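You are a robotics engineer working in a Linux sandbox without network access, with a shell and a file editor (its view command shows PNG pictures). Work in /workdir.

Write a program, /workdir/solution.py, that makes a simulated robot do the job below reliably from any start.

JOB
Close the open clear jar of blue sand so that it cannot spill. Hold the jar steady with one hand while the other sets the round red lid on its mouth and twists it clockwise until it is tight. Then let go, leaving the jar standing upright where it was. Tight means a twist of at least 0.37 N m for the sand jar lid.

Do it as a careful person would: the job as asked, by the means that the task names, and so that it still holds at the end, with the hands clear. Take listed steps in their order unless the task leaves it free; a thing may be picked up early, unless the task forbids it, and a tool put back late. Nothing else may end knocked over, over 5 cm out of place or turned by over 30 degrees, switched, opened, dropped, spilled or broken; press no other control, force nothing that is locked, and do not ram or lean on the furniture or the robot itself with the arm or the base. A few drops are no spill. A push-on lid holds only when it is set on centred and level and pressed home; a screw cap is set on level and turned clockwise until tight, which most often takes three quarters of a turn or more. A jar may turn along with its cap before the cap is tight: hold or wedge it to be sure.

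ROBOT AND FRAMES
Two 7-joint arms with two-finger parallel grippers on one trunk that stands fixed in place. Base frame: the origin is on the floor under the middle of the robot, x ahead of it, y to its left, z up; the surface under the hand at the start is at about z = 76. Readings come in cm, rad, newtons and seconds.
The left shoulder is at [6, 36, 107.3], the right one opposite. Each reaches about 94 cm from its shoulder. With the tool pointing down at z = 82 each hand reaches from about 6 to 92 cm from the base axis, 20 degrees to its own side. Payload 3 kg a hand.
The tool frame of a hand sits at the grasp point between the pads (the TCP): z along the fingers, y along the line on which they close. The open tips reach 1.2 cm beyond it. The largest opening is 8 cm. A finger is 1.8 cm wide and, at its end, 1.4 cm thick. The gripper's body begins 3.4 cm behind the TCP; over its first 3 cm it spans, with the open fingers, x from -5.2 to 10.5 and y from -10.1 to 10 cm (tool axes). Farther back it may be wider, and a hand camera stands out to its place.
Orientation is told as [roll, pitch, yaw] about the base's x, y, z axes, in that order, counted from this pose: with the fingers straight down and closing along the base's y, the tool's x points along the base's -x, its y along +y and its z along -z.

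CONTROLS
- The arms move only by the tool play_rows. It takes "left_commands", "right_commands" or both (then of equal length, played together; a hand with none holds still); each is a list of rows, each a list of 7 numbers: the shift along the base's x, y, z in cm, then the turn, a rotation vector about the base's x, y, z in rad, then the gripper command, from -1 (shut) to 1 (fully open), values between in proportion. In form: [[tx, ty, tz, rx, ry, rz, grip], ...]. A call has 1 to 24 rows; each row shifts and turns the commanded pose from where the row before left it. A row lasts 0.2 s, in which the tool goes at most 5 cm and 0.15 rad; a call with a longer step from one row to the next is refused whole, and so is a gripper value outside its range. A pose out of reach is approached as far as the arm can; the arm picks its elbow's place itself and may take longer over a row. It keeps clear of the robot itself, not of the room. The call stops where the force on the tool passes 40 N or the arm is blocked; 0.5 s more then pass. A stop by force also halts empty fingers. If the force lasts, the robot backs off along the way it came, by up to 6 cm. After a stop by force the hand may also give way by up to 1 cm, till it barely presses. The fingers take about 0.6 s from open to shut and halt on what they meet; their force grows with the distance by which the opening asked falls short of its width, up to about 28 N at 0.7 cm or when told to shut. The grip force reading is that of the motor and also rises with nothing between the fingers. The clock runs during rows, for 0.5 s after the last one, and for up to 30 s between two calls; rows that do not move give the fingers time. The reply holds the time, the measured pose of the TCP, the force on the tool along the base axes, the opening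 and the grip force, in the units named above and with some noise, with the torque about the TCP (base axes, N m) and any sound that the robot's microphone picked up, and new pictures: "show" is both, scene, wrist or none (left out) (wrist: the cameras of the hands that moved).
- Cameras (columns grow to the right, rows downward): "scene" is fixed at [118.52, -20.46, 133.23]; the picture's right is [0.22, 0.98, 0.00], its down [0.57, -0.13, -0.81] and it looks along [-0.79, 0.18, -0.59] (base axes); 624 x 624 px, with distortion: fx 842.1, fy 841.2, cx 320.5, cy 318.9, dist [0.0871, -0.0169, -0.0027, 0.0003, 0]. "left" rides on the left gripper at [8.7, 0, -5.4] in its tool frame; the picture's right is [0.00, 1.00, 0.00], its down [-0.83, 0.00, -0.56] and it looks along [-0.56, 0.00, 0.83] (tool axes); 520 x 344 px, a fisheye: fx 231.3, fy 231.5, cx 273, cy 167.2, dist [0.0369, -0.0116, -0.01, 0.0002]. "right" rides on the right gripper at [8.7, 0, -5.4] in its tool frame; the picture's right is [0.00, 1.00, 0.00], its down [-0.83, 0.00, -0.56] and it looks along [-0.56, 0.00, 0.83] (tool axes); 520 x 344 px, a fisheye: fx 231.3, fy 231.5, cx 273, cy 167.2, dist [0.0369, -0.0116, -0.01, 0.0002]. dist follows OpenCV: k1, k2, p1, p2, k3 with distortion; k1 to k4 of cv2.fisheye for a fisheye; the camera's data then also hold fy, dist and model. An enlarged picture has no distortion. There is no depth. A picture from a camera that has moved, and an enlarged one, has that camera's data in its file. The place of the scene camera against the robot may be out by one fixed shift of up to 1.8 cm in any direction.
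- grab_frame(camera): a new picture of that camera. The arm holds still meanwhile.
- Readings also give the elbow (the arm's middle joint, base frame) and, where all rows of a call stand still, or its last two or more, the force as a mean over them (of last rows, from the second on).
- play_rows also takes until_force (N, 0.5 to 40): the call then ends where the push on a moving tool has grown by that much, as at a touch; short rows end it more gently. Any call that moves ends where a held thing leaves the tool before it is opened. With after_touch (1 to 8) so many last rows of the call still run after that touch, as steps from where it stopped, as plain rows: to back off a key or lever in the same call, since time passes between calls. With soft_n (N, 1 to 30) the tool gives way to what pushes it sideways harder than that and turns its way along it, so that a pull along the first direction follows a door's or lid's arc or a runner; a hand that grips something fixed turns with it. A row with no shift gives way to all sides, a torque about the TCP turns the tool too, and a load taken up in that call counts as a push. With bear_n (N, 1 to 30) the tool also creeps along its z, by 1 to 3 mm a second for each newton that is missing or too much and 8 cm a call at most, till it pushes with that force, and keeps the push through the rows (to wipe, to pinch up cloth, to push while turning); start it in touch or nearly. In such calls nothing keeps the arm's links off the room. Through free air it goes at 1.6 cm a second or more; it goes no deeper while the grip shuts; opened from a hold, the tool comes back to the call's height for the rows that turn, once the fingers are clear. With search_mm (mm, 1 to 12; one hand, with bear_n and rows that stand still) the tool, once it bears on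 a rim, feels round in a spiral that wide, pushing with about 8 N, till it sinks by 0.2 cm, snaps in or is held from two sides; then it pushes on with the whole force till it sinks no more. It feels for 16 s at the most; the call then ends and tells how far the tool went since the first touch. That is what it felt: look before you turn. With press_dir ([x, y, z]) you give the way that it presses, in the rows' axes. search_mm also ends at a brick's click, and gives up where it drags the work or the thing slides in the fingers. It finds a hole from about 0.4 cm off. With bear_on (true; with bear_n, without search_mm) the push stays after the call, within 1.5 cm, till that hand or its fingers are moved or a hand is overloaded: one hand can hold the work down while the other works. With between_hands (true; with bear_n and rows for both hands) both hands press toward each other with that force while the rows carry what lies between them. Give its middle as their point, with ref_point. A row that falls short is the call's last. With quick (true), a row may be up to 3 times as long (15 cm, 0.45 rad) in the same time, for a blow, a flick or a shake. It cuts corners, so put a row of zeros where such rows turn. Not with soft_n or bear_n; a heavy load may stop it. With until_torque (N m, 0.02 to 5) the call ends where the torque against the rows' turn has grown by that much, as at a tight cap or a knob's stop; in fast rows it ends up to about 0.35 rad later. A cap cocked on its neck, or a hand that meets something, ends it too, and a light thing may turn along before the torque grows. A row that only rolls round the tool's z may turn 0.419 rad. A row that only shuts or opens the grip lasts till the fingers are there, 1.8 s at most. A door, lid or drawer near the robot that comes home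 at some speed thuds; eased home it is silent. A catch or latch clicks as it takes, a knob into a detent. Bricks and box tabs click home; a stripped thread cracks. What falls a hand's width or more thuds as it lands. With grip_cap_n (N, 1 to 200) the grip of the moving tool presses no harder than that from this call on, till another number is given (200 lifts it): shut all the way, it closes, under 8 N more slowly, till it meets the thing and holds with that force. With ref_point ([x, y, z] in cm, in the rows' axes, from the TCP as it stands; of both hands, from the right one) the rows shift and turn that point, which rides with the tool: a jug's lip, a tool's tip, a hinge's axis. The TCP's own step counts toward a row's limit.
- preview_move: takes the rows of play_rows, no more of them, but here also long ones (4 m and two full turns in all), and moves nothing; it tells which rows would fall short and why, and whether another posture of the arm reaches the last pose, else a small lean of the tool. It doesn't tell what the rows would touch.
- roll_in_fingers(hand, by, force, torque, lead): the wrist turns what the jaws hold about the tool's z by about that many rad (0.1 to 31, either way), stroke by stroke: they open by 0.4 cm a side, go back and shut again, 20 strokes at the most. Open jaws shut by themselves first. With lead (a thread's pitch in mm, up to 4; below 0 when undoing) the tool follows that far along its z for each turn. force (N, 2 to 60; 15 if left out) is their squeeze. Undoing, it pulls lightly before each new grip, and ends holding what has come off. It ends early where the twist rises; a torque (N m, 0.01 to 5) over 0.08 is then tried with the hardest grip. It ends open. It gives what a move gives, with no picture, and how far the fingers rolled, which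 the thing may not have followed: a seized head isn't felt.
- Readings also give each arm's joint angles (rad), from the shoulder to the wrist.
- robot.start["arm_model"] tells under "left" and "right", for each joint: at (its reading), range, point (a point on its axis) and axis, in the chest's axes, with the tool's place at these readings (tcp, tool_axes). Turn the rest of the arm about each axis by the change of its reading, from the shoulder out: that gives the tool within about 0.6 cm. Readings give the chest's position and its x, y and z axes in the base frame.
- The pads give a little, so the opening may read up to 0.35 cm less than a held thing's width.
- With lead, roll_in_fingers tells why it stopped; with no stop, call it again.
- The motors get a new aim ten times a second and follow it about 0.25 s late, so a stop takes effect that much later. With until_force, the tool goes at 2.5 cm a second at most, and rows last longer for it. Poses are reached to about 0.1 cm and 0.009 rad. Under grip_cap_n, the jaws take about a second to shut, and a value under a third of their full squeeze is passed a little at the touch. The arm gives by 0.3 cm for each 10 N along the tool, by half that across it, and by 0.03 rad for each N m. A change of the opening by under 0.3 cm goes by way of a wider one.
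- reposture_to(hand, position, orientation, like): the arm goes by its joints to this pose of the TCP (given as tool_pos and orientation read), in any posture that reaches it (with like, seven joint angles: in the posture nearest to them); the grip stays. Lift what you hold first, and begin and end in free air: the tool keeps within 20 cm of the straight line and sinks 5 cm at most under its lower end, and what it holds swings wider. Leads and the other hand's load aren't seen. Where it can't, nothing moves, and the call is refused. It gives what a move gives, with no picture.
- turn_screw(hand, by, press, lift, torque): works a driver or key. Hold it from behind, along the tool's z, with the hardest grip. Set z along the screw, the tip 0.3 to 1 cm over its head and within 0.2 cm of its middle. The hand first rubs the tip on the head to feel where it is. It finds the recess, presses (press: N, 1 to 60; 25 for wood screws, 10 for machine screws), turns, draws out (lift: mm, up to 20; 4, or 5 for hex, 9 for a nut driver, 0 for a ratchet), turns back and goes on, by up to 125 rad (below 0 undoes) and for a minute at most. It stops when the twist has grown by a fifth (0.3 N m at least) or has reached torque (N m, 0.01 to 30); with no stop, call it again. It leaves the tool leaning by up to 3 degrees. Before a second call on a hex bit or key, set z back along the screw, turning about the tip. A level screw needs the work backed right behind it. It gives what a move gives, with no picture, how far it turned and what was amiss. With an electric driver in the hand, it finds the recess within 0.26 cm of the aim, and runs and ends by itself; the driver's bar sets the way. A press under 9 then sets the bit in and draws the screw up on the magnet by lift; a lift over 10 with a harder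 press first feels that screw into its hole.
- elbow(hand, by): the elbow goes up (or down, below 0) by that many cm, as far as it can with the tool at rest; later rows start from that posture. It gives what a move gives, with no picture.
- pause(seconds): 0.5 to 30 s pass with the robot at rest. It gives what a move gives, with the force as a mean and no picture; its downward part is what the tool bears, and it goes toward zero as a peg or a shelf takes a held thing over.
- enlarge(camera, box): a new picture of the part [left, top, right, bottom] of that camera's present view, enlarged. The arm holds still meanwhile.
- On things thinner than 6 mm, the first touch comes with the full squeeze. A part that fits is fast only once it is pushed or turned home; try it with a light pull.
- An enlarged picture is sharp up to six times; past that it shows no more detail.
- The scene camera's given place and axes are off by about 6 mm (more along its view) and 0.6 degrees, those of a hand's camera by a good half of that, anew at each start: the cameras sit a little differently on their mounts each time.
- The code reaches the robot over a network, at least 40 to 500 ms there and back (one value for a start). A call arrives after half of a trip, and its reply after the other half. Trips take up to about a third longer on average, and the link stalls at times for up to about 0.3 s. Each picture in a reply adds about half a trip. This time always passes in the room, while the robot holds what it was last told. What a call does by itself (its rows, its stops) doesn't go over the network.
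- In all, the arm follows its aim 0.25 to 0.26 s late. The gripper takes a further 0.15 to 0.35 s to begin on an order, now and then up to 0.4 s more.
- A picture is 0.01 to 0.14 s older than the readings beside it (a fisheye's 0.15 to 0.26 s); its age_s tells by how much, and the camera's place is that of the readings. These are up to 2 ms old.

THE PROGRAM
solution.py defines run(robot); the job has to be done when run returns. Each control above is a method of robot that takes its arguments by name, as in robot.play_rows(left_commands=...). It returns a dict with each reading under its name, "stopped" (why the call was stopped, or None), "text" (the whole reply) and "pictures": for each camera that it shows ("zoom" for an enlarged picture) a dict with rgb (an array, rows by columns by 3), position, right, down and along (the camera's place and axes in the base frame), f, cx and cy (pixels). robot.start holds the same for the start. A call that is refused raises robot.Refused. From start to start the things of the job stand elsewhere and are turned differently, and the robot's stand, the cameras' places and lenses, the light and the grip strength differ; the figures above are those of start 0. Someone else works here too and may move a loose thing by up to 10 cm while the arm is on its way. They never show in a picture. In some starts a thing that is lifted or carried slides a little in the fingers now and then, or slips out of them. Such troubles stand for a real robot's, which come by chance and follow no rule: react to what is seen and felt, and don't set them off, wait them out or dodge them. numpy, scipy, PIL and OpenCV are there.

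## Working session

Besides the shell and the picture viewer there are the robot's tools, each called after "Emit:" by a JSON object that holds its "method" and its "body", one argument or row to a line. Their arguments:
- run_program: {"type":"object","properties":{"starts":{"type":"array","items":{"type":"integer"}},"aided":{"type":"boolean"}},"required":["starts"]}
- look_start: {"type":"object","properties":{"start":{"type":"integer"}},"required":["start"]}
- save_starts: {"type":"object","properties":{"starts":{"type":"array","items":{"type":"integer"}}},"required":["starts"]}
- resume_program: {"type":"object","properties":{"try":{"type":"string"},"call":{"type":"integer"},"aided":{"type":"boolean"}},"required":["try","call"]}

Start 0 reads:
clock: 0.0
left_tool_pos: [53.47, 17.97, 100.46]
left_orientation: [0.0, 0.001, 0.0]
left_contact_force: [-0.2, -0.8, 0.6]
left_moment: [0.0, -0.03, 0.01]
left_gripper_width: 8.03
left_grasp_force: 0.1
left_joint angles: [0.272, -0.037, 0.091, 2.295, 0.003, 0.883, 0.36]
left_elbow: [12.69, 33.47, 139.01]
right_tool_pos: [51.51, -26.57, 102.07]
right_orientation: [0.0, 0.0, 0.0]
right_contact_force: [0.1, 0.4, 0.1]
right_moment: [0.0, -0.01, -0.01]
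right_gripper_width: 8.0
right_grasp_force: 0.1
right_joint angles: [0.117, -0.185, 0.086, 2.417, 0.019, 0.909, 0.188]
right_elbow: [8.07, -35.06, 140.16]
chest position: [0.01, 0.01, 107.31]
chest axes: [[1.0, 0.0, 0.0], [0.0, 1.0, 0.0], [0.0, 0.0, 1.0]]
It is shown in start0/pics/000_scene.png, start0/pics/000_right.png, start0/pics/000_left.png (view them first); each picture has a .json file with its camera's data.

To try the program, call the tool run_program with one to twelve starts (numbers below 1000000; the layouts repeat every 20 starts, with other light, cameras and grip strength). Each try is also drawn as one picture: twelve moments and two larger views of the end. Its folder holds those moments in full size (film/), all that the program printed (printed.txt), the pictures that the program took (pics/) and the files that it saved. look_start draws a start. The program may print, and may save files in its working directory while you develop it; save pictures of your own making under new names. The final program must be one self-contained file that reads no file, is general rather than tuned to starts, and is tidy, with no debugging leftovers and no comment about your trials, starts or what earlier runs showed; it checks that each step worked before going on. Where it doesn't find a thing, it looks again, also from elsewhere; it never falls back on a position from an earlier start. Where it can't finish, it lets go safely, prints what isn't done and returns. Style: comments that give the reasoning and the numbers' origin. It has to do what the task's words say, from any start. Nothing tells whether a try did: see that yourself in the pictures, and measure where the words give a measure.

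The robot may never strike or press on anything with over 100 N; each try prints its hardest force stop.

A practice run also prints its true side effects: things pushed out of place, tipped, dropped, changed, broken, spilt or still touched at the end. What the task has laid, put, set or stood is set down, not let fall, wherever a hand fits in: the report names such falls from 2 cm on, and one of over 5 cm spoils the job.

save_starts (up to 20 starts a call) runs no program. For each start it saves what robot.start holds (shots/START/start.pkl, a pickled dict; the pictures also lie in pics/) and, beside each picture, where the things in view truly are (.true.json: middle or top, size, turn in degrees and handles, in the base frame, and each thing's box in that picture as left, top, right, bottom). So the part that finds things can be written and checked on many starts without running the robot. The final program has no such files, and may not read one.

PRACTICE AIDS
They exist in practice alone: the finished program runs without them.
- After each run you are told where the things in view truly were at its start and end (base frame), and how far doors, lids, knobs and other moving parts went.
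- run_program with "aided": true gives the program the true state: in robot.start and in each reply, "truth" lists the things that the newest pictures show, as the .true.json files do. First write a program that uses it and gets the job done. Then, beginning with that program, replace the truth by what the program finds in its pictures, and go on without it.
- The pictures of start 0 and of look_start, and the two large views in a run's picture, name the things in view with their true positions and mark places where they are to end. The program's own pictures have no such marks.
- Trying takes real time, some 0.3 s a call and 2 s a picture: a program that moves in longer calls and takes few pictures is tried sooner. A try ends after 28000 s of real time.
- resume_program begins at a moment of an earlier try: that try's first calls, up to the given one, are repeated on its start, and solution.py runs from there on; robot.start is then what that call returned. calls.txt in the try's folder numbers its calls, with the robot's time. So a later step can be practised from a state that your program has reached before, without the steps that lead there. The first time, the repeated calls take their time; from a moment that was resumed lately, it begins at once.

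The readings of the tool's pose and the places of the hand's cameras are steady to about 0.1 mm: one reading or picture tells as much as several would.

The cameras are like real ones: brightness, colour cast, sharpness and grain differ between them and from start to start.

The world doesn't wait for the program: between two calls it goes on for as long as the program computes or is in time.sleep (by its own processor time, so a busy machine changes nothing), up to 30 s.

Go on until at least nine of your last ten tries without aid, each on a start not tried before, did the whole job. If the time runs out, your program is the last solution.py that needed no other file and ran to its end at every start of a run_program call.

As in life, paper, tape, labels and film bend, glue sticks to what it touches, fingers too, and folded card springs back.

```bash
cd /workdir; ls -laR . | head -50; cat start0/pics/*.json; python3 -V; nproc; free -g; python3 -c "import cv2, numpy, scipy; print(cv2.__version__, numpy.__version__, scipy.__version__)"
```

```text
.:
total 16
drwxr-xr-x  4 agent agent 4096 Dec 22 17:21 .
drwxr-xr-x 22 root  root  4096 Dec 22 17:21 ..
drwxr-xr-x  2 agent agent 4096 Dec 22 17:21 pics
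drwxr-xr-x  3 agent agent 4096 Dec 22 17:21 start0

./pics:
total 8
drwxr-xr-x 2 agent agent 4096 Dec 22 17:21 .
drwxr-xr-x 4 agent agent 4096 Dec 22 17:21 ..

./start0:
total 12
drwxr-xr-x 3 agent agent 4096 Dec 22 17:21 .
drwxr-xr-x 4 agent agent 4096 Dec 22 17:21 ..
drwxr-xr-x 2 agent agent 4096 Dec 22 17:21 pics

./start0/pics:
total 876
drwxr-xr-x 2 agent agent   4096 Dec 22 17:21 .
drwxr-xr-x 3 agent agent   4096 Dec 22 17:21 ..
-rw-r--r-- 1 agent agent    269 Jan  1  1970 000_left.json
-rw-r--r-- 1 agent agent 223983 Jan  1  1970 000_left.png
-rw-r--r-- 1 agent agent    270 Jan  1  1970 000_right.json
-rw-r--r-- 1 agent agent 227648 Jan  1  1970 000_right.png
-rw-r--r-- 1 agent agent    275 Jan  1  1970 000_scene.json
-rw-r--r-- 1 agent agent 419972 Jan  1  1970 000_scene.png
{"position": [44.83, 18.02, 105.87], "right": [-0.0007, 1.0, 0.0016], "down": [0.8276, -0.0003, 0.5614], "along": [0.5614, 0.0017, -0.8276], "f": 231.3, "cx": 273.0, "cy": 167.2, "fy": 231.5, "dist": [0.0369, -0.0116, -0.01, 0.0002], "model": "fisheye", "age_s": 0.178}{"position": [42.73, -26.57, 107.49], "right": [-0.0007, 1.0, 0.0019], "down": [0.8274, -0.0006, 0.5616], "along": [0.5616, 0.0019, -0.8274], "f": 231.3, "cx": 273.0, "cy": 167.2, "fy": 231.5, "dist": [0.0369, -0.0116, -0.01, 0.0002], "model": "fisheye", "age_s": 0.203}{"position": [118.52, -20.46, 133.23], "right": [0.2218, 0.9751, 0.0], "down": [0.574, -0.1305, -0.8084], "along": [-0.7883, 0.1793, -0.5887], "f": 842.1, "cx": 320.5, "cy": 318.9, "fy": 841.2, "dist": [0.0871, -0.0169, -0.0027, 0.0003, 0], "model": "radial", "age_s": 0.064}Python 3.13.15
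2
               total        used        free      shared  buff/cache   available
Mem:               3           0           3           0           0           3
Swap:              0           0           0
4.12.0 2.3.5 1.16.1
```

View /workdir/start0/pics/000_scene.png

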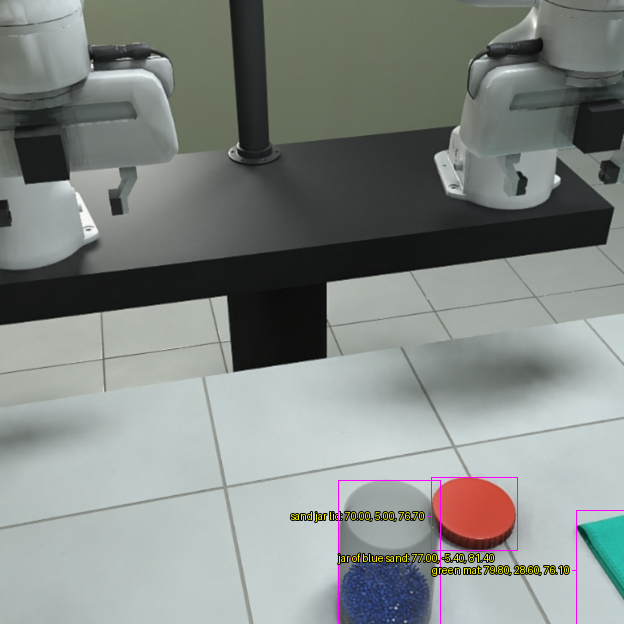

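View /workdir/start0/pics/000_right.png

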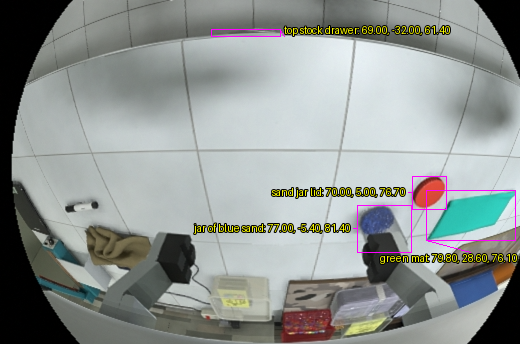

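View /workdir/start0/pics/000_left.png

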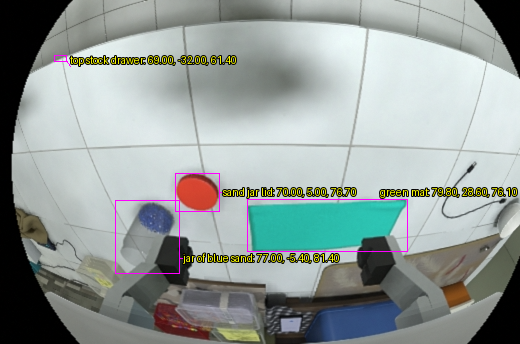

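Emit:
{"method": "save_starts", "body": {
  "starts": [0,1,2,3,4,5,6,7,8,9,10,11,12,13,14,15,16,17,18,19]
}}

```text
shots/0: start.pkl, pics/000_scene.true.json, pics/000_right.true.json, pics/000_left.true.json
shots/1: start.pkl, pics/000_scene.true.json, pics/000_right.true.json, pics/000_left.true.json
shots/2: start.pkl, pics/000_scene.true.json, pics/000_right.true.json, pics/000_left.true.json
shots/3: start.pkl, pics/000_scene.true.json, pics/000_right.true.json, pics/000_left.true.json
shots/4: start.pkl, pics/000_scene.true.json, pics/000_right.true.json, pics/000_left.true.json
shots/5: start.pkl, pics/000_scene.true.json, pics/000_right.true.json, pics/000_left.true.json
shots/6: start.pkl, pics/000_scene.true.json, pics/000_right.true.json, pics/000_left.true.json
shots/7: start.pkl, pics/000_scene.true.json, pics/000_right.true.json, pics/000_left.true.json
shots/8: start.pkl, pics/000_scene.true.json, pics/000_right.true.json, pics/000_left.true.json
shots/9: start.pkl, pics/000_scene.true.json, pics/000_right.true.json, pics/000_left.true.json
shots/10: start.pkl, pics/000_scene.true.json, pics/000_right.true.json, pics/000_left.true.json
shots/11: start.pkl, pics/000_scene.true.json, pics/000_right.true.json, pics/000_left.true.json
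shots/12: start.pkl, pics/000_scene.true.json, pics/000_right.true.json, pics/000_left.true.json
shots/13: start.pkl, pics/000_scene.true.json, pics/000_right.true.json, pics/000_left.true.json
shots/14: start.pkl, pics/000_scene.true.json, pics/000_right.true.json, pics/000_left.true.json
shots/15: start.pkl, pics/000_scene.true.json, pics/000_right.true.json, pics/000_left.true.json
shots/16: start.pkl, pics/000_scene.true.json, pics/000_right.true.json, pics/000_left.true.json
shots/17: start.pkl, pics/000_scene.true.json, pics/000_right.true.json, pics/000_left.true.json
shots/18: start.pkl, pics/000_scene.true.json, pics/000_right.true.json, pics/000_left.true.json
shots/19: start.pkl, pics/000_scene.true.json, pics/000_right.true.json, pics/000_left.true.json
```

```bash
cd /workdir; ls -la shots/0 shots/0/pics; cat shots/0/pics/000_scene.true.json; echo; cat shots/0/pics/000_left.true.json; echo; python3 -c "
import pickle
s=pickle.load(open('shots/0/start.pkl','rb'))
for k,v in s.items():
    if k=='pictures':
        for c,p in v.items():
            print(c,{a:(b if a!='rgb' else (b.shape,b.dtype)) for a,b in p.items()})
    else: print(k,repr(v))
"
```

```text
shots/0:
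total 2208
drwxr-xr-x  3 agent agent    4096 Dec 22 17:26 .
drwxr-xr-x 22 agent agent    4096 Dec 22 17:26 ..
drwxr-xr-x  2 agent agent    4096 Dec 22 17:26 pics
-rw-r--r--  1 agent agent 2246389 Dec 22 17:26 start.pkl

shots/0/pics:
total 904
drwxr-xr-x 2 agent agent   4096 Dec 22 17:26 .
drwxr-xr-x 3 agent agent   4096 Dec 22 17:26 ..
-rw-r--r-- 1 agent agent    269 Jan  1  1970 000_left.json
-rw-r--r-- 1 agent agent 223407 Jan  1  1970 000_left.png
-rw-r--r-- 1 agent agent    867 Jan  1  1970 000_left.true.json
-rw-r--r-- 1 agent agent    270 Jan  1  1970 000_right.json
-rw-r--r-- 1 agent agent 227551 Jan  1  1970 000_right.png
-rw-r--r-- 1 agent agent    869 Jan  1  1970 000_right.true.json
-rw-r--r-- 1 agent agent    275 Jan  1  1970 000_scene.json
-rw-r--r-- 1 agent agent 437727 Jan  1  1970 000_scene.png
-rw-r--r-- 1 agent agent    842 Jan  1  1970 000_scene.true.json
{"time_s": 0.0, "things": [{"name": "sand jar lid", "centre": [70.0, 5.0, 76.7], "size": [7.5, 7.3, 1.4], "yaw": -90.0, "tilt": 0, "foot_top_z": [76.0, 77.4], "box": [431, 477, 517, 550]}, {"name": "jar of blue sand", "centre": [77.0, -5.4, 81.4], "size": [7.6, 7.6, 10.8], "yaw": -138.0, "tilt": 0, "foot_top_z": [76.0, 86.8], "box": [338, 480, 440, 641]}, {"name": "green mat", "centre": [79.8, 28.6, 76.1], "corners": [[87.3, 13.5, 76.1], [86.4, 43.5, 76.1], [72.3, 43.5, 76.1], [73.2, 13.4, 76.1]], "top_z": 76.9, "own_corners": [[87.3, 13.5, 76.1], [86.4, 43.5, 76.1], [85.8, 43.8, 76.3], [86.8, 13.8, 76.3]], "lies_open": 0.52, "box": [576, 510, 646, 634]}, {"name": "top stock drawer", "centre": [69.0, -32.0, 61.4], "handles": [[44.0, -32.0, 62.8]], "moves": "slides", "axis": [-1.0, 0.0, 0.0], "now": 0.0, "shut_open": [0.0, 47.5]}]}
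{"time_s": 0.0, "things": [{"name": "sand jar lid", "centre": [70.0, 5.0, 76.7], "size": [7.5, 7.3, 1.4], "yaw": -90.0, "tilt": 0, "foot_top_z": [76.0, 77.4], "box": [175, 173, 219, 211]}, {"name": "jar of blue sand", "centre": [77.0, -5.4, 81.4], "size": [7.6, 7.6, 10.8], "yaw": -138.0, "tilt": 0, "foot_top_z": [76.0, 86.8], "box": [115, 200, 179, 273]}, {"name": "green mat", "centre": [79.8, 28.6, 76.1], "corners": [[87.3, 13.5, 76.1], [86.4, 43.5, 76.1], [72.3, 43.5, 76.1], [73.2, 13.4, 76.1]], "top_z": 76.9, "own_corners": [[87.3, 13.5, 76.1], [86.4, 43.5, 76.1], [85.8, 43.8, 76.3], [86.8, 13.8, 76.3]], "lies_open": 0.52, "box": [247, 199, 407, 251]}, {"name": "top stock drawer", "centre": [69.0, -32.0, 61.4], "handles": [[44.0, -32.0, 62.8]], "moves": "slides", "axis": [-1.0, 0.0, 0.0], "now": 0.0, "shut_open": [0.0, 47.5], "box": [54, 55, 66, 61]}]}
stopped None
text 'clock: 0.0\nleft_tool_pos: [53.47, 17.97, 100.46]\nleft_orientation: [0.0, 0.001, 0.0]\nleft_contact_force: [-0.2, -0.8, 0.6]\nleft_moment: [0.0, -0.03, 0.01]\nleft_gripper_width: 8.03\nleft_grasp_force: 0.1\nleft_joint angles: [0.272, -0.037, 0.091, 2.295, 0.003, 0.883, 0.36]\nleft_elbow: [12.69, 33.47, 139.01]\nright_tool_pos: [51.51, -26.57, 102.07]\nright_orientation: [0.0, 0.0, 0.0]\nright_contact_force: [0.1, 0.4, 0.1]\nright_moment: [0.0, -0.01, -0.01]\nright_gripper_width: 8.0\nright_grasp_force: 0.1\nright_joint angles: [0.117, -0.185, 0.086, 2.417, 0.019, 0.909, 0.188]\nright_elbow: [8.07, -35.06, 140.16]\nchest position: [0.01, 0.01, 107.31]\nchest axes: [[1.0, 0.0, 0.0], [0.0, 1.0, 0.0], [0.0, 0.0, 1.0]]'
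clock 0.0
left_tool_pos [53.47, 17.97, 100.46]
left_orientation [0.0, 0.001, 0.0]
left_contact_force [-0.2, -0.8, 0.6]
left_moment [0.0, -0.03, 0.01]
left_gripper_width 8.03
left_grasp_force 0.1
left_joint angles [0.272, -0.037, 0.091, 2.295, 0.003, 0.883, 0.36]
left_elbow [12.69, 33.47, 139.01]
right_tool_pos [51.51, -26.57, 102.07]
right_orientation [0.0, 0.0, 0.0]
right_contact_force [0.1, 0.4, 0.1]
right_moment [0.0, -0.01, -0.01]
right_gripper_width 8.0
right_grasp_force 0.1
right_joint angles [0.117, -0.185, 0.086, 2.417, 0.019, 0.909, 0.188]
right_elbow [8.07, -35.06, 140.16]
chest position [0.01, 0.01, 107.31]
chest axes [[1.0, 0.0, 0.0], [0.0, 1.0, 0.0], [0.0, 0.0, 1.0]]
scene {'position': array([118.52, -20.46, 133.23]), 'right': array([0.2218, 0.9751, 0.    ]), 'down': array([ 0.574 , -0.1305, -0.8084]), 'along': array([-0.7883,  0.1793, -0.5887]), 'f': 842.1, 'cx': 320.5, 'cy': 318.9, 'fy': 841.2, 'dist': array([ 0.0871, -0.0169, -0.0027,  0.0003,  0.    ]), 'model': 'radial', 'age_s': 0.064, 'rgb': ((624, 624, 3), dtype('uint8'))}
right {'position': array([ 42.73, -26.57, 107.49]), 'right': array([-7.0e-04,  1.0e+00,  1.9e-03]), 'down': array([ 8.274e-01, -6.000e-04,  5.616e-01]), 'along': array([ 0.5616,  0.0019, -0.8274]), 'f': 231.3, 'cx': 273.0, 'cy': 167.2, 'fy': 231.5, 'dist': array([ 0.0369, -0.0116, -0.01  ,  0.0002]), 'model': 'fisheye', 'age_s': 0.203, 'rgb': ((344, 520, 3), dtype('uint8'))}
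left {'position': array([ 44.83,  18.02, 105.87]), 'right': array([-7.0e-04,  1.0e+00,  1.6e-03]), 'down': array([ 8.276e-01, -3.000e-04,  5.614e-01]), 'along': array([ 0.5614,  0.0017, -0.8276]), 'f': 231.3, 'cx': 273.0, 'cy': 167.2, 'fy': 231.5, 'dist': array([ 0.0369, -0.0116, -0.01  ,  0.0002]), 'model': 'fisheye', 'age_s': 0.178, 'rgb': ((344, 520, 3), dtype('uint8'))}
arm_model {'left': {'at': [0.2721, -0.03683, 0.09058, 2.29546, 0.00419, 0.88261, 0.35989], 'range': [[-2.86234, 2.86234], [-1.72788, 1.72788], [-2.86234, 2.86234], [0.10472, 3.03687], [-2.86234, 2.86234], [-0.57596, 3.12414], [-3.64774, 2.07694]], 'point': [[6.0, 36.0, 0.0], [6.0, 36.0, 0.0], [4.88, 36.31, 31.58], [12.59, 33.39, 31.88], [45.24, 21.06, 13.87], [45.24, 21.06, 13.87], [53.48, 17.97, 3.17]], 'axis': [[0.0, 0.0, -1.0], [0.2687, 0.9632, 0.0], [0.0354, -0.0099, -0.9993], [0.3547, 0.935, 0.0033], [-0.723, 0.272, 0.6351], [0.3521, 0.9359, 0.0], [-0.0001, 0.0, 1.0]], 'slides': [False, False, False, False, False, False, False], 'tcp': [53.48, 17.97, -6.83], 'tool_axes': [[-1.0, 0.0, -0.0001], [0.0, 1.0, 0.0], [0.0001, 0.0, -1.0]]}, 'right': {'at': [0.11729, -0.185, 0.0857, 2.41711, 0.02007, 0.90897, 0.18919], 'range': [[-2.86234, 2.86234], [-1.72788, 1.72788], [-2.86234, 2.86234], [0.10472, 3.03687], [-2.86234, 2.86234], [-0.57596, 3.12414], [-3.64774, 2.07694]], 'point': [[6.0, -36.0, 0.0], [6.0, -36.0, 0.0], [0.23, -36.68, 31.06], [8.17, -35.03, 32.57], [42.87, -28.22, 15.48], [42.87, -28.22, 15.48], [51.51, -26.56, 4.78]], 'axis': [[0.0, 0.0, 1.0], [-0.117, 0.9931, 0.0], [-0.1826, -0.0215, 0.9829], [-0.2001, 0.9796, -0.0157], [0.7748, 0.1484, -0.6146], [-0.1881, 0.9822, 0.0], [0.0, 0.0, -1.0]], 'slides': [False, False, False, False, False, False, False], 'tcp': [51.51, -26.56, -5.22], 'tool_axes':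 [[-1.0, 0.0, 0.0], [0.0, 1.0, 0.0], [0.0, 0.0, -1.0]]}}
```

```bash
cd /workdir; mkdir -p dev; python3 -c "
import pickle,json
import numpy as np
from PIL import Image
for i in range(20):
    s=pickle.load(open(f'shots/{i}/start.pkl','rb'))
    T={}
    for c in ['scene','left','right']:
        for t in json.load(open(f'shots/{i}/pics/000_{c}.true.json'))['things']:
            T.setdefault(t['name'],t); T[t['name']].setdefault('seen',[]).append(c[0])
    print(i, s['left_tool_pos'], s['right_tool_pos'], s['left_orientation'], s['chest position'], s['pictures']['scene']['position'],s['pictures']['scene']['along'], s['pictures']['scene']['f'], s['pictures']['left']['f'], s['arm_model']['left']['point'][0])
    for n,t in T.items():
        print('    ',n,t['centre'],t.get('size'),t.get('yaw'),t.get('tilt'),t.get('foot_top_z'),t['seen'])
for c,(w,h) in dict(scene=(390,390),left=(520,344),right=(520,344)).items():
    n=5 if c=='scene' else 4
    M=Image.new('RGB',(w*n,h*(20//n)))
    for i in range(20):
        s=pickle.load(open(f'shots/{i}/start.pkl','rb'))
        M.paste(Image.fromarray(s['pictures'][c]['rgb']).resize((w,h)),((i%n)*w,(i//n)*h))
    M.save(f'dev/m_{c}.png')
"
```

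```text
0 [53.47, 17.97, 100.46] [51.51, -26.57, 102.07] [0.0, 0.001, 0.0] [0.01, 0.01, 107.31] [118.52 -20.46 133.23] [-0.7883  0.1793 -0.5887] 842.1 231.3 [6.0, 36.0, 0.0]
     sand jar lid [70.0, 5.0, 76.7] [7.5, 7.3, 1.4] -90.0 0 [76.0, 77.4] ['s', 'l', 'r']
     jar of blue sand [77.0, -5.4, 81.4] [7.6, 7.6, 10.8] -138.0 0 [76.0, 86.8] ['s', 'l', 'r']
     green mat [79.8, 28.6, 76.1] None None None None ['s', 'l', 'r']
     top stock drawer [69.0, -32.0, 61.4] None None None None ['s', 'l', 'r']
1 [50.45, 16.79, 108.31] [49.57, -30.41, 109.46] [0.0, 0.001, 0.0] [0.01, 0.0, 107.28] [ 96.98 -39.29 146.9 ] [-0.5897  0.368  -0.7189] 697.6 231.3 [6.0, 36.0, 0.0]
     sand jar lid [50.0, 15.0, 76.7] [7.5, 7.3, 1.4] -90.0 0 [76.0, 77.4] ['s', 'l', 'r']
     jar of blue sand [71.4, -15.4, 81.4] [7.6, 7.6, 10.8] 50.0 0 [76.0, 86.8] ['s', 'l', 'r']
     green mat [59.8, 38.6, 76.1] None None None None ['s', 'l', 'r']
2 [50.65, 12.57, 100.52] [55.75, -28.07, 101.45] [0.0, 0.0, 0.0] [-0.01, -0.01, 107.31] [ 75.6   49.89 127.35] [-0.2083 -0.8378 -0.5048] 842.1 231.3 [6.0, 36.0, 0.0]
     sand jar lid [70.0, 0.0, 76.7] [7.5, 7.3, 1.4] -90.0 0 [76.0, 77.4] ['s', 'l', 'r']
     jar of blue sand [77.1, -14.9, 81.4] [7.6, 7.6, 10.8] 65.0 0 [76.0, 86.8] ['s', 'l', 'r']
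     green mat [79.8, 23.6, 76.1] None None None None ['s', 'l', 'r']
     top stock drawer [69.0, -37.0, 61.4] None None None None ['s', 'l', 'r']
3 [67.2, 17.11, 109.57] [53.74, -26.42, 105.12] [0.0, 0.0, 0.0] [-0.0, -0.0, 107.29] [ 93.87 -41.06 142.77] [-0.5032  0.5069 -0.6999] 753.6 231.3 [6.0, 36.0, 0.0]
     sand jar lid [65.0, 5.0, 76.7] [7.5, 7.3, 1.4] -90.0 0 [76.0, 77.4] ['s', 'l', 'r']
     jar of blue sand [68.5, -13.0, 81.4] [7.6, 7.6, 10.8] -180.0 0 [76.0, 86.8] ['s', 'l', 'r']
     green mat [74.8, 28.6, 76.1] None None None None ['s', 'l', 'r']
4 [60.83, 14.33, 103.81] [54.84, -39.4, 105.22] [0.0, 0.0, 0.0] [-0.02, 0.0, 107.3] [ 74.67 -55.44 151.28] [-0.1948  0.5888 -0.7845] 840.5 231.3 [6.0, 36.0, 0.0]
     sand jar lid [70.0, 5.0, 76.7] [7.5, 7.3, 1.4] -90.0 0 [76.0, 77.4] ['s', 'l', 'r']
     jar of blue sand [74.1, -23.0, 81.4] [7.6, 7.6, 10.8] 10.0 0 [76.0, 86.8] ['s', 'l', 'r']
     green mat [79.8, 28.6, 76.1] None None None None ['s', 'l', 'r']
5 [66.75, 19.98, 103.37] [61.04, -29.4, 100.65] [0.0, 0.0, 0.0] [0.0, 0.02, 107.3] [ 98.57 -23.25 147.76] [-0.5536  0.3525 -0.7545] 842.1 231.3 [6.0, 36.0, 0.0]
     sand jar lid [70.0, 5.0, 76.7] [7.5, 7.3, 1.4] -90.0 0 [76.0, 77.4] ['s', 'l', 'r']
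     jar of blue sand [61.0, -10.0, 81.4] [7.6, 7.6, 10.8] -90.0 0 [76.0, 86.8] ['s', 'l', 'r']
     green mat [79.8, 28.6, 76.1] None None None None ['s', 'l', 'r']
6 [54.05, 19.17, 101.13] [46.09, -24.69, 109.63] [0.0, 0.0, 0.0] [-0.01, 0.01, 107.29] [ 96.6  -44.33 142.23] [-0.5529  0.4667 -0.6902] 842.1 231.3 [6.0, 36.0, 0.0]
     sand jar lid [65.0, 5.0, 76.7] [7.5, 7.3, 1.4] -90.0 0 [76.0, 77.4] ['s', 'l', 'r']
     jar of blue sand [75.7, -7.1, 81.4] [7.6, 7.6, 10.8] 33.0 0 [76.0, 86.8] ['s', 'l', 'r']
     green mat [74.8, 28.6, 76.1] None None None None ['s', 'l', 'r']
7 [40.58, 6.22, 108.81] [45.01, -26.97, 101.13] [0.0, 0.0, 0.0] [-0.0, -0.02, 107.29] [108.25 -10.17 146.7 ] [-0.6924 -0.0235 -0.7211] 842.1 231.3 [6.0, 36.0, 0.0]
     sand jar lid [65.0, 0.0, 76.7] [7.5, 7.3, 1.4] -90.0 0 [76.0, 77.4] ['s', 'l', 'r']
     jar of blue sand [72.8, -22.2, 81.4] [7.6, 7.6, 10.8] -42.0 0 [76.0, 86.8] ['s', 'l', 'r']
8 [55.73, 28.2, 103.78] [63.3, -21.92, 106.64] [0.0, 0.0, 0.0] [0.0, -0.01, 107.3] [108.37 -47.86 177.31] [-0.4341  0.4688 -0.7693] 842.1 231.3 [6.0, 36.0, 0.0]
     sand jar lid [70.0, 5.0, 76.7] [7.5, 7.3, 1.4] -90.0 0 [76.0, 77.4] ['s', 'l', 'r']
     jar of blue sand [82.3, 2.8, 81.4] [7.6, 7.6, 10.8] -13.0 0 [76.0, 86.8] ['s', 'l', 'r']
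     green mat [79.8, 28.6, 76.1] None None None None ['s', 'l', 'r']
     small usb plug [64.6, 57.7, 76.3] [2.7, 1.1, 0.6] -30.0 0 [76.0, 76.6] ['s', 'l', 'r']
9 [54.71, 14.8, 103.02] [49.12, -32.74, 110.66] [0.0, 0.0, 0.0] [-0.02, 0.0, 107.31] [110.42 -59.74 179.73] [-0.4604  0.3839 -0.8004] 842.1 231.3 [6.0, 36.0, 0.0]
     sand jar lid [65.0, 5.0, 76.7] [7.5, 7.3, 1.4] -90.0 0 [76.0, 77.4] ['s', 'l', 'r']
     jar of blue sand [80.6, -25.9, 81.4] [7.6, 7.6, 10.8] 154.0 0 [76.0, 86.8] ['s', 'l', 'r']
     green mat [74.8, 28.6, 76.1] None None None None ['s', 'l', 'r']
10 [57.12, 33.36, 102.32] [50.53, -15.64, 104.1] [0.0, 0.0, 0.0] [0.0, -0.01, 107.3] [125.52   7.83 134.47] [-0.8141  0.0179 -0.5804] 787.2 231.3 [6.0, 36.0, 0.0]
     sand jar lid [70.0, 10.0, 76.7] [7.5, 7.3, 1.4] -90.0 0 [76.0, 77.4] ['s', 'l', 'r']
     jar of blue sand [80.2, 6.5, 81.4] [7.6, 7.6, 10.8] 13.0 0 [76.0, 86.8] ['s', 'l', 'r']
     green mat [79.8, 33.6, 76.1] None None None None ['s', 'l', 'r']
     small usb plug [64.6, 62.7, 76.3] [2.7, 1.1, 0.6] -30.0 0 [76.0, 76.6] ['s', 'l', 'r']
11 [53.79, 17.53, 103.92] [54.53, -26.26, 101.63] [0.0, 0.0, 0.0] [-0.01, 0.01, 107.28] [ 97.79 -39.81 145.07] [-0.456   0.4622 -0.7606] 699.0 231.3 [6.0, 36.0, 0.0]
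     sand jar lid [70.0, 5.0, 76.7] [7.5, 7.3, 1.4] -90.0 0 [76.0, 77.4] ['s', 'l', 'r']
     jar of blue sand [80.6, -15.6, 81.4] [7.6, 7.6, 10.8] 59.0 0 [76.0, 86.8] ['s', 'l', 'r']
     green mat [79.8, 28.6, 76.1] None None None None ['s', 'l', 'r']
12 [56.36, 40.27, 103.33] [66.66, -15.23, 100.71] [0.0, 0.0, 0.0] [0.0, 0.02, 107.29] [113.18 -11.79 145.18] [-0.6103  0.3416 -0.7147] 842.1 231.3 [6.0, 36.0, 0.0]
     sand jar lid [70.0, 10.0, 76.7] [7.5, 7.3, 1.4] -90.0 0 [76.0, 77.4] ['s', 'l', 'r']
     jar of blue sand [81.8, 10.2, 81.4] [7.6, 7.6, 10.8] -134.0 0 [76.0, 86.8] ['s', 'l', 'r']
     small usb plug [64.6, 62.7, 76.3] [2.7, 1.1, 0.6] -30.0 0 [76.0, 76.6] ['s', 'l', 'r']
     green mat [79.8, 33.6, 76.1] None None None None ['s', 'l', 'r']
     usb lead [75.3, 68.3, 76.2] None None None None ['s', 'l', 'r']
13 [52.47, 13.33, 107.1] [46.73, -30.15, 107.62] [0.0, 0.0, 0.0] [-0.01, -0.01, 107.3] [ 81.22 -64.66 133.82] [-0.3604  0.7303 -0.5803] 792.7 231.3 [6.0, 36.0, 0.0]
     sand jar lid [70.0, 5.0, 76.7] [7.5, 7.3, 1.4] -90.0 0 [76.0, 77.4] ['s', 'l', 'r']
     jar of blue sand [70.8, -22.8, 81.4] [7.6, 7.6, 10.8] 140.0 0 [76.0, 86.8] ['s', 'l', 'r']
     green mat [79.8, 28.6, 76.1] None None None None ['s', 'l', 'r']
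14 [53.67, 21.99, 99.93] [53.55, -32.65, 100.45] [0.0, 0.0, 0.0] [0.0, -0.02, 107.31] [108.4  -15.88 146.08] [-0.6548  0.1111 -0.7476] 662.4 231.3 [6.0, 36.0, 0.0]
     sand jar lid [65.0, 0.0, 76.7] [7.5, 7.3, 1.4] -90.0 0 [76.0, 77.4] ['s', 'l', 'r']
     jar of blue sand [76.4, -8.7, 81.4] [7.6, 7.6, 10.8] -173.0 0 [76.0, 86.8] ['s', 'l', 'r']
     green mat [74.8, 23.6, 76.1] None None None None ['s', 'l', 'r']
     small usb plug [59.6, 52.7, 76.3] [2.7, 1.1, 0.6] -30.0 0 [76.0, 76.6] ['s', 'l', 'r']
15 [59.72, 30.66, 103.08] [47.33, -21.77, 102.41] [0.0, 0.0, 0.0] [0.01, 0.0, 107.3] [ 81.7  -31.27 148.1 ] [-0.421   0.4896 -0.7636] 787.1 231.3 [6.0, 36.0, 0.0]
     sand jar lid [65.0, 10.0, 76.7] [7.5, 7.3, 1.4] -90.0 0 [76.0, 77.4] ['s', 'l', 'r']
     jar of blue sand [56.7, -5.0, 81.4] [7.6, 7.6, 10.8] -90.0 0 [76.0, 86.8] ['s', 'l', 'r']
     green mat [74.8, 33.6, 76.1] None None None None ['s', 'l', 'r']
     small usb plug [59.6, 62.7, 76.3] [2.7, 1.1, 0.6] -30.0 0 [76.0, 76.6] ['s', 'l', 'r']
     top stock drawer [64.0, -27.0, 61.4] None None None None ['s', 'l', 'r']
16 [51.69, 13.65, 109.92] [57.02, -37.9, 100.46] [0.0, 0.0, 0.0] [0.01, -0.01, 107.3] [101.59  36.75 129.75] [-0.5963 -0.5996 -0.5337] 718.6 231.3 [6.0, 36.0, 0.0]
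     sand jar lid [65.0, 5.0, 76.7] [7.5, 7.3, 1.4] -90.0 0 [76.0, 77.4] ['s', 'l', 'r']
     jar of blue sand [73.1, -16.8, 81.4] [7.6, 7.6, 10.8] 41.0 0 [76.0, 86.8] ['s', 'l', 'r']
     green mat [74.8, 28.6, 76.1] None None None None ['s', 'l', 'r']
17 [61.64, 24.44, 104.75] [51.61, -17.61, 102.78] [0.0, 0.0, 0.0] [0.03, 0.02, 107.29] [110.01 -29.62 142.91] [-0.6045  0.3572 -0.712 ] 837.5 231.3 [6.0, 36.0, 0.0]
     sand jar lid [75.0, 10.0, 76.7] [7.5, 7.3, 1.4] -90.0 0 [76.0, 77.4] ['s', 'l', 'r']
     jar of blue sand [83.6, -2.5, 81.4] [7.6, 7.6, 10.8] 120.0 0 [76.0, 86.8] ['s', 'l', 'r']
     green mat [84.8, 33.6, 76.1] None None None None ['s', 'l', 'r']
18 [55.0, 26.58, 100.88] [58.78, -27.23, 107.04] [0.0, 0.0, 0.0] [0.02, -0.01, 107.29] [113.75  44.95 182.22] [-0.4394 -0.4571 -0.7733] 842.1 231.3 [6.0, 36.0, 0.0]
     sand jar lid [70.0, 5.0, 76.7] [7.5, 7.3, 1.4] -90.0 0 [76.0, 77.4] ['s', 'l', 'r']
     jar of blue sand [86.3, -4.2, 81.4] [7.6, 7.6, 10.8] 150.0 0 [76.0, 86.8] ['s', 'l', 'r']
     green mat [79.8, 28.6, 76.1] None None None None ['s', 'l', 'r']
     small usb plug [64.6, 57.7, 76.3] [2.7, 1.1, 0.6] -30.0 0 [76.0, 76.6] ['s', 'l', 'r']
19 [65.5, 20.58, 105.58] [47.36, -24.24, 100.93] [0.0, 0.0, 0.0] [0.01, 0.0, 107.29] [ 97.9  -11.26 149.57] [-0.5199  0.2099 -0.8281] 772.2 231.3 [6.0, 36.0, 0.0]
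     sand jar lid [65.0, 5.0, 76.7] [7.5, 7.3, 1.4] -90.0 0 [76.0, 77.4] ['s', 'l', 'r']
     jar of blue sand [70.8, -12.5, 81.4] [7.6, 7.6, 10.8] -123.0 0 [76.0, 86.8] ['s', 'l', 'r']
     green mat [74.8, 28.6, 76.1] None None None None ['s', 'l', 'r']
     top stock drawer [64.0, -32.0, 61.4] None None None None ['s', 'l', 'r']
```

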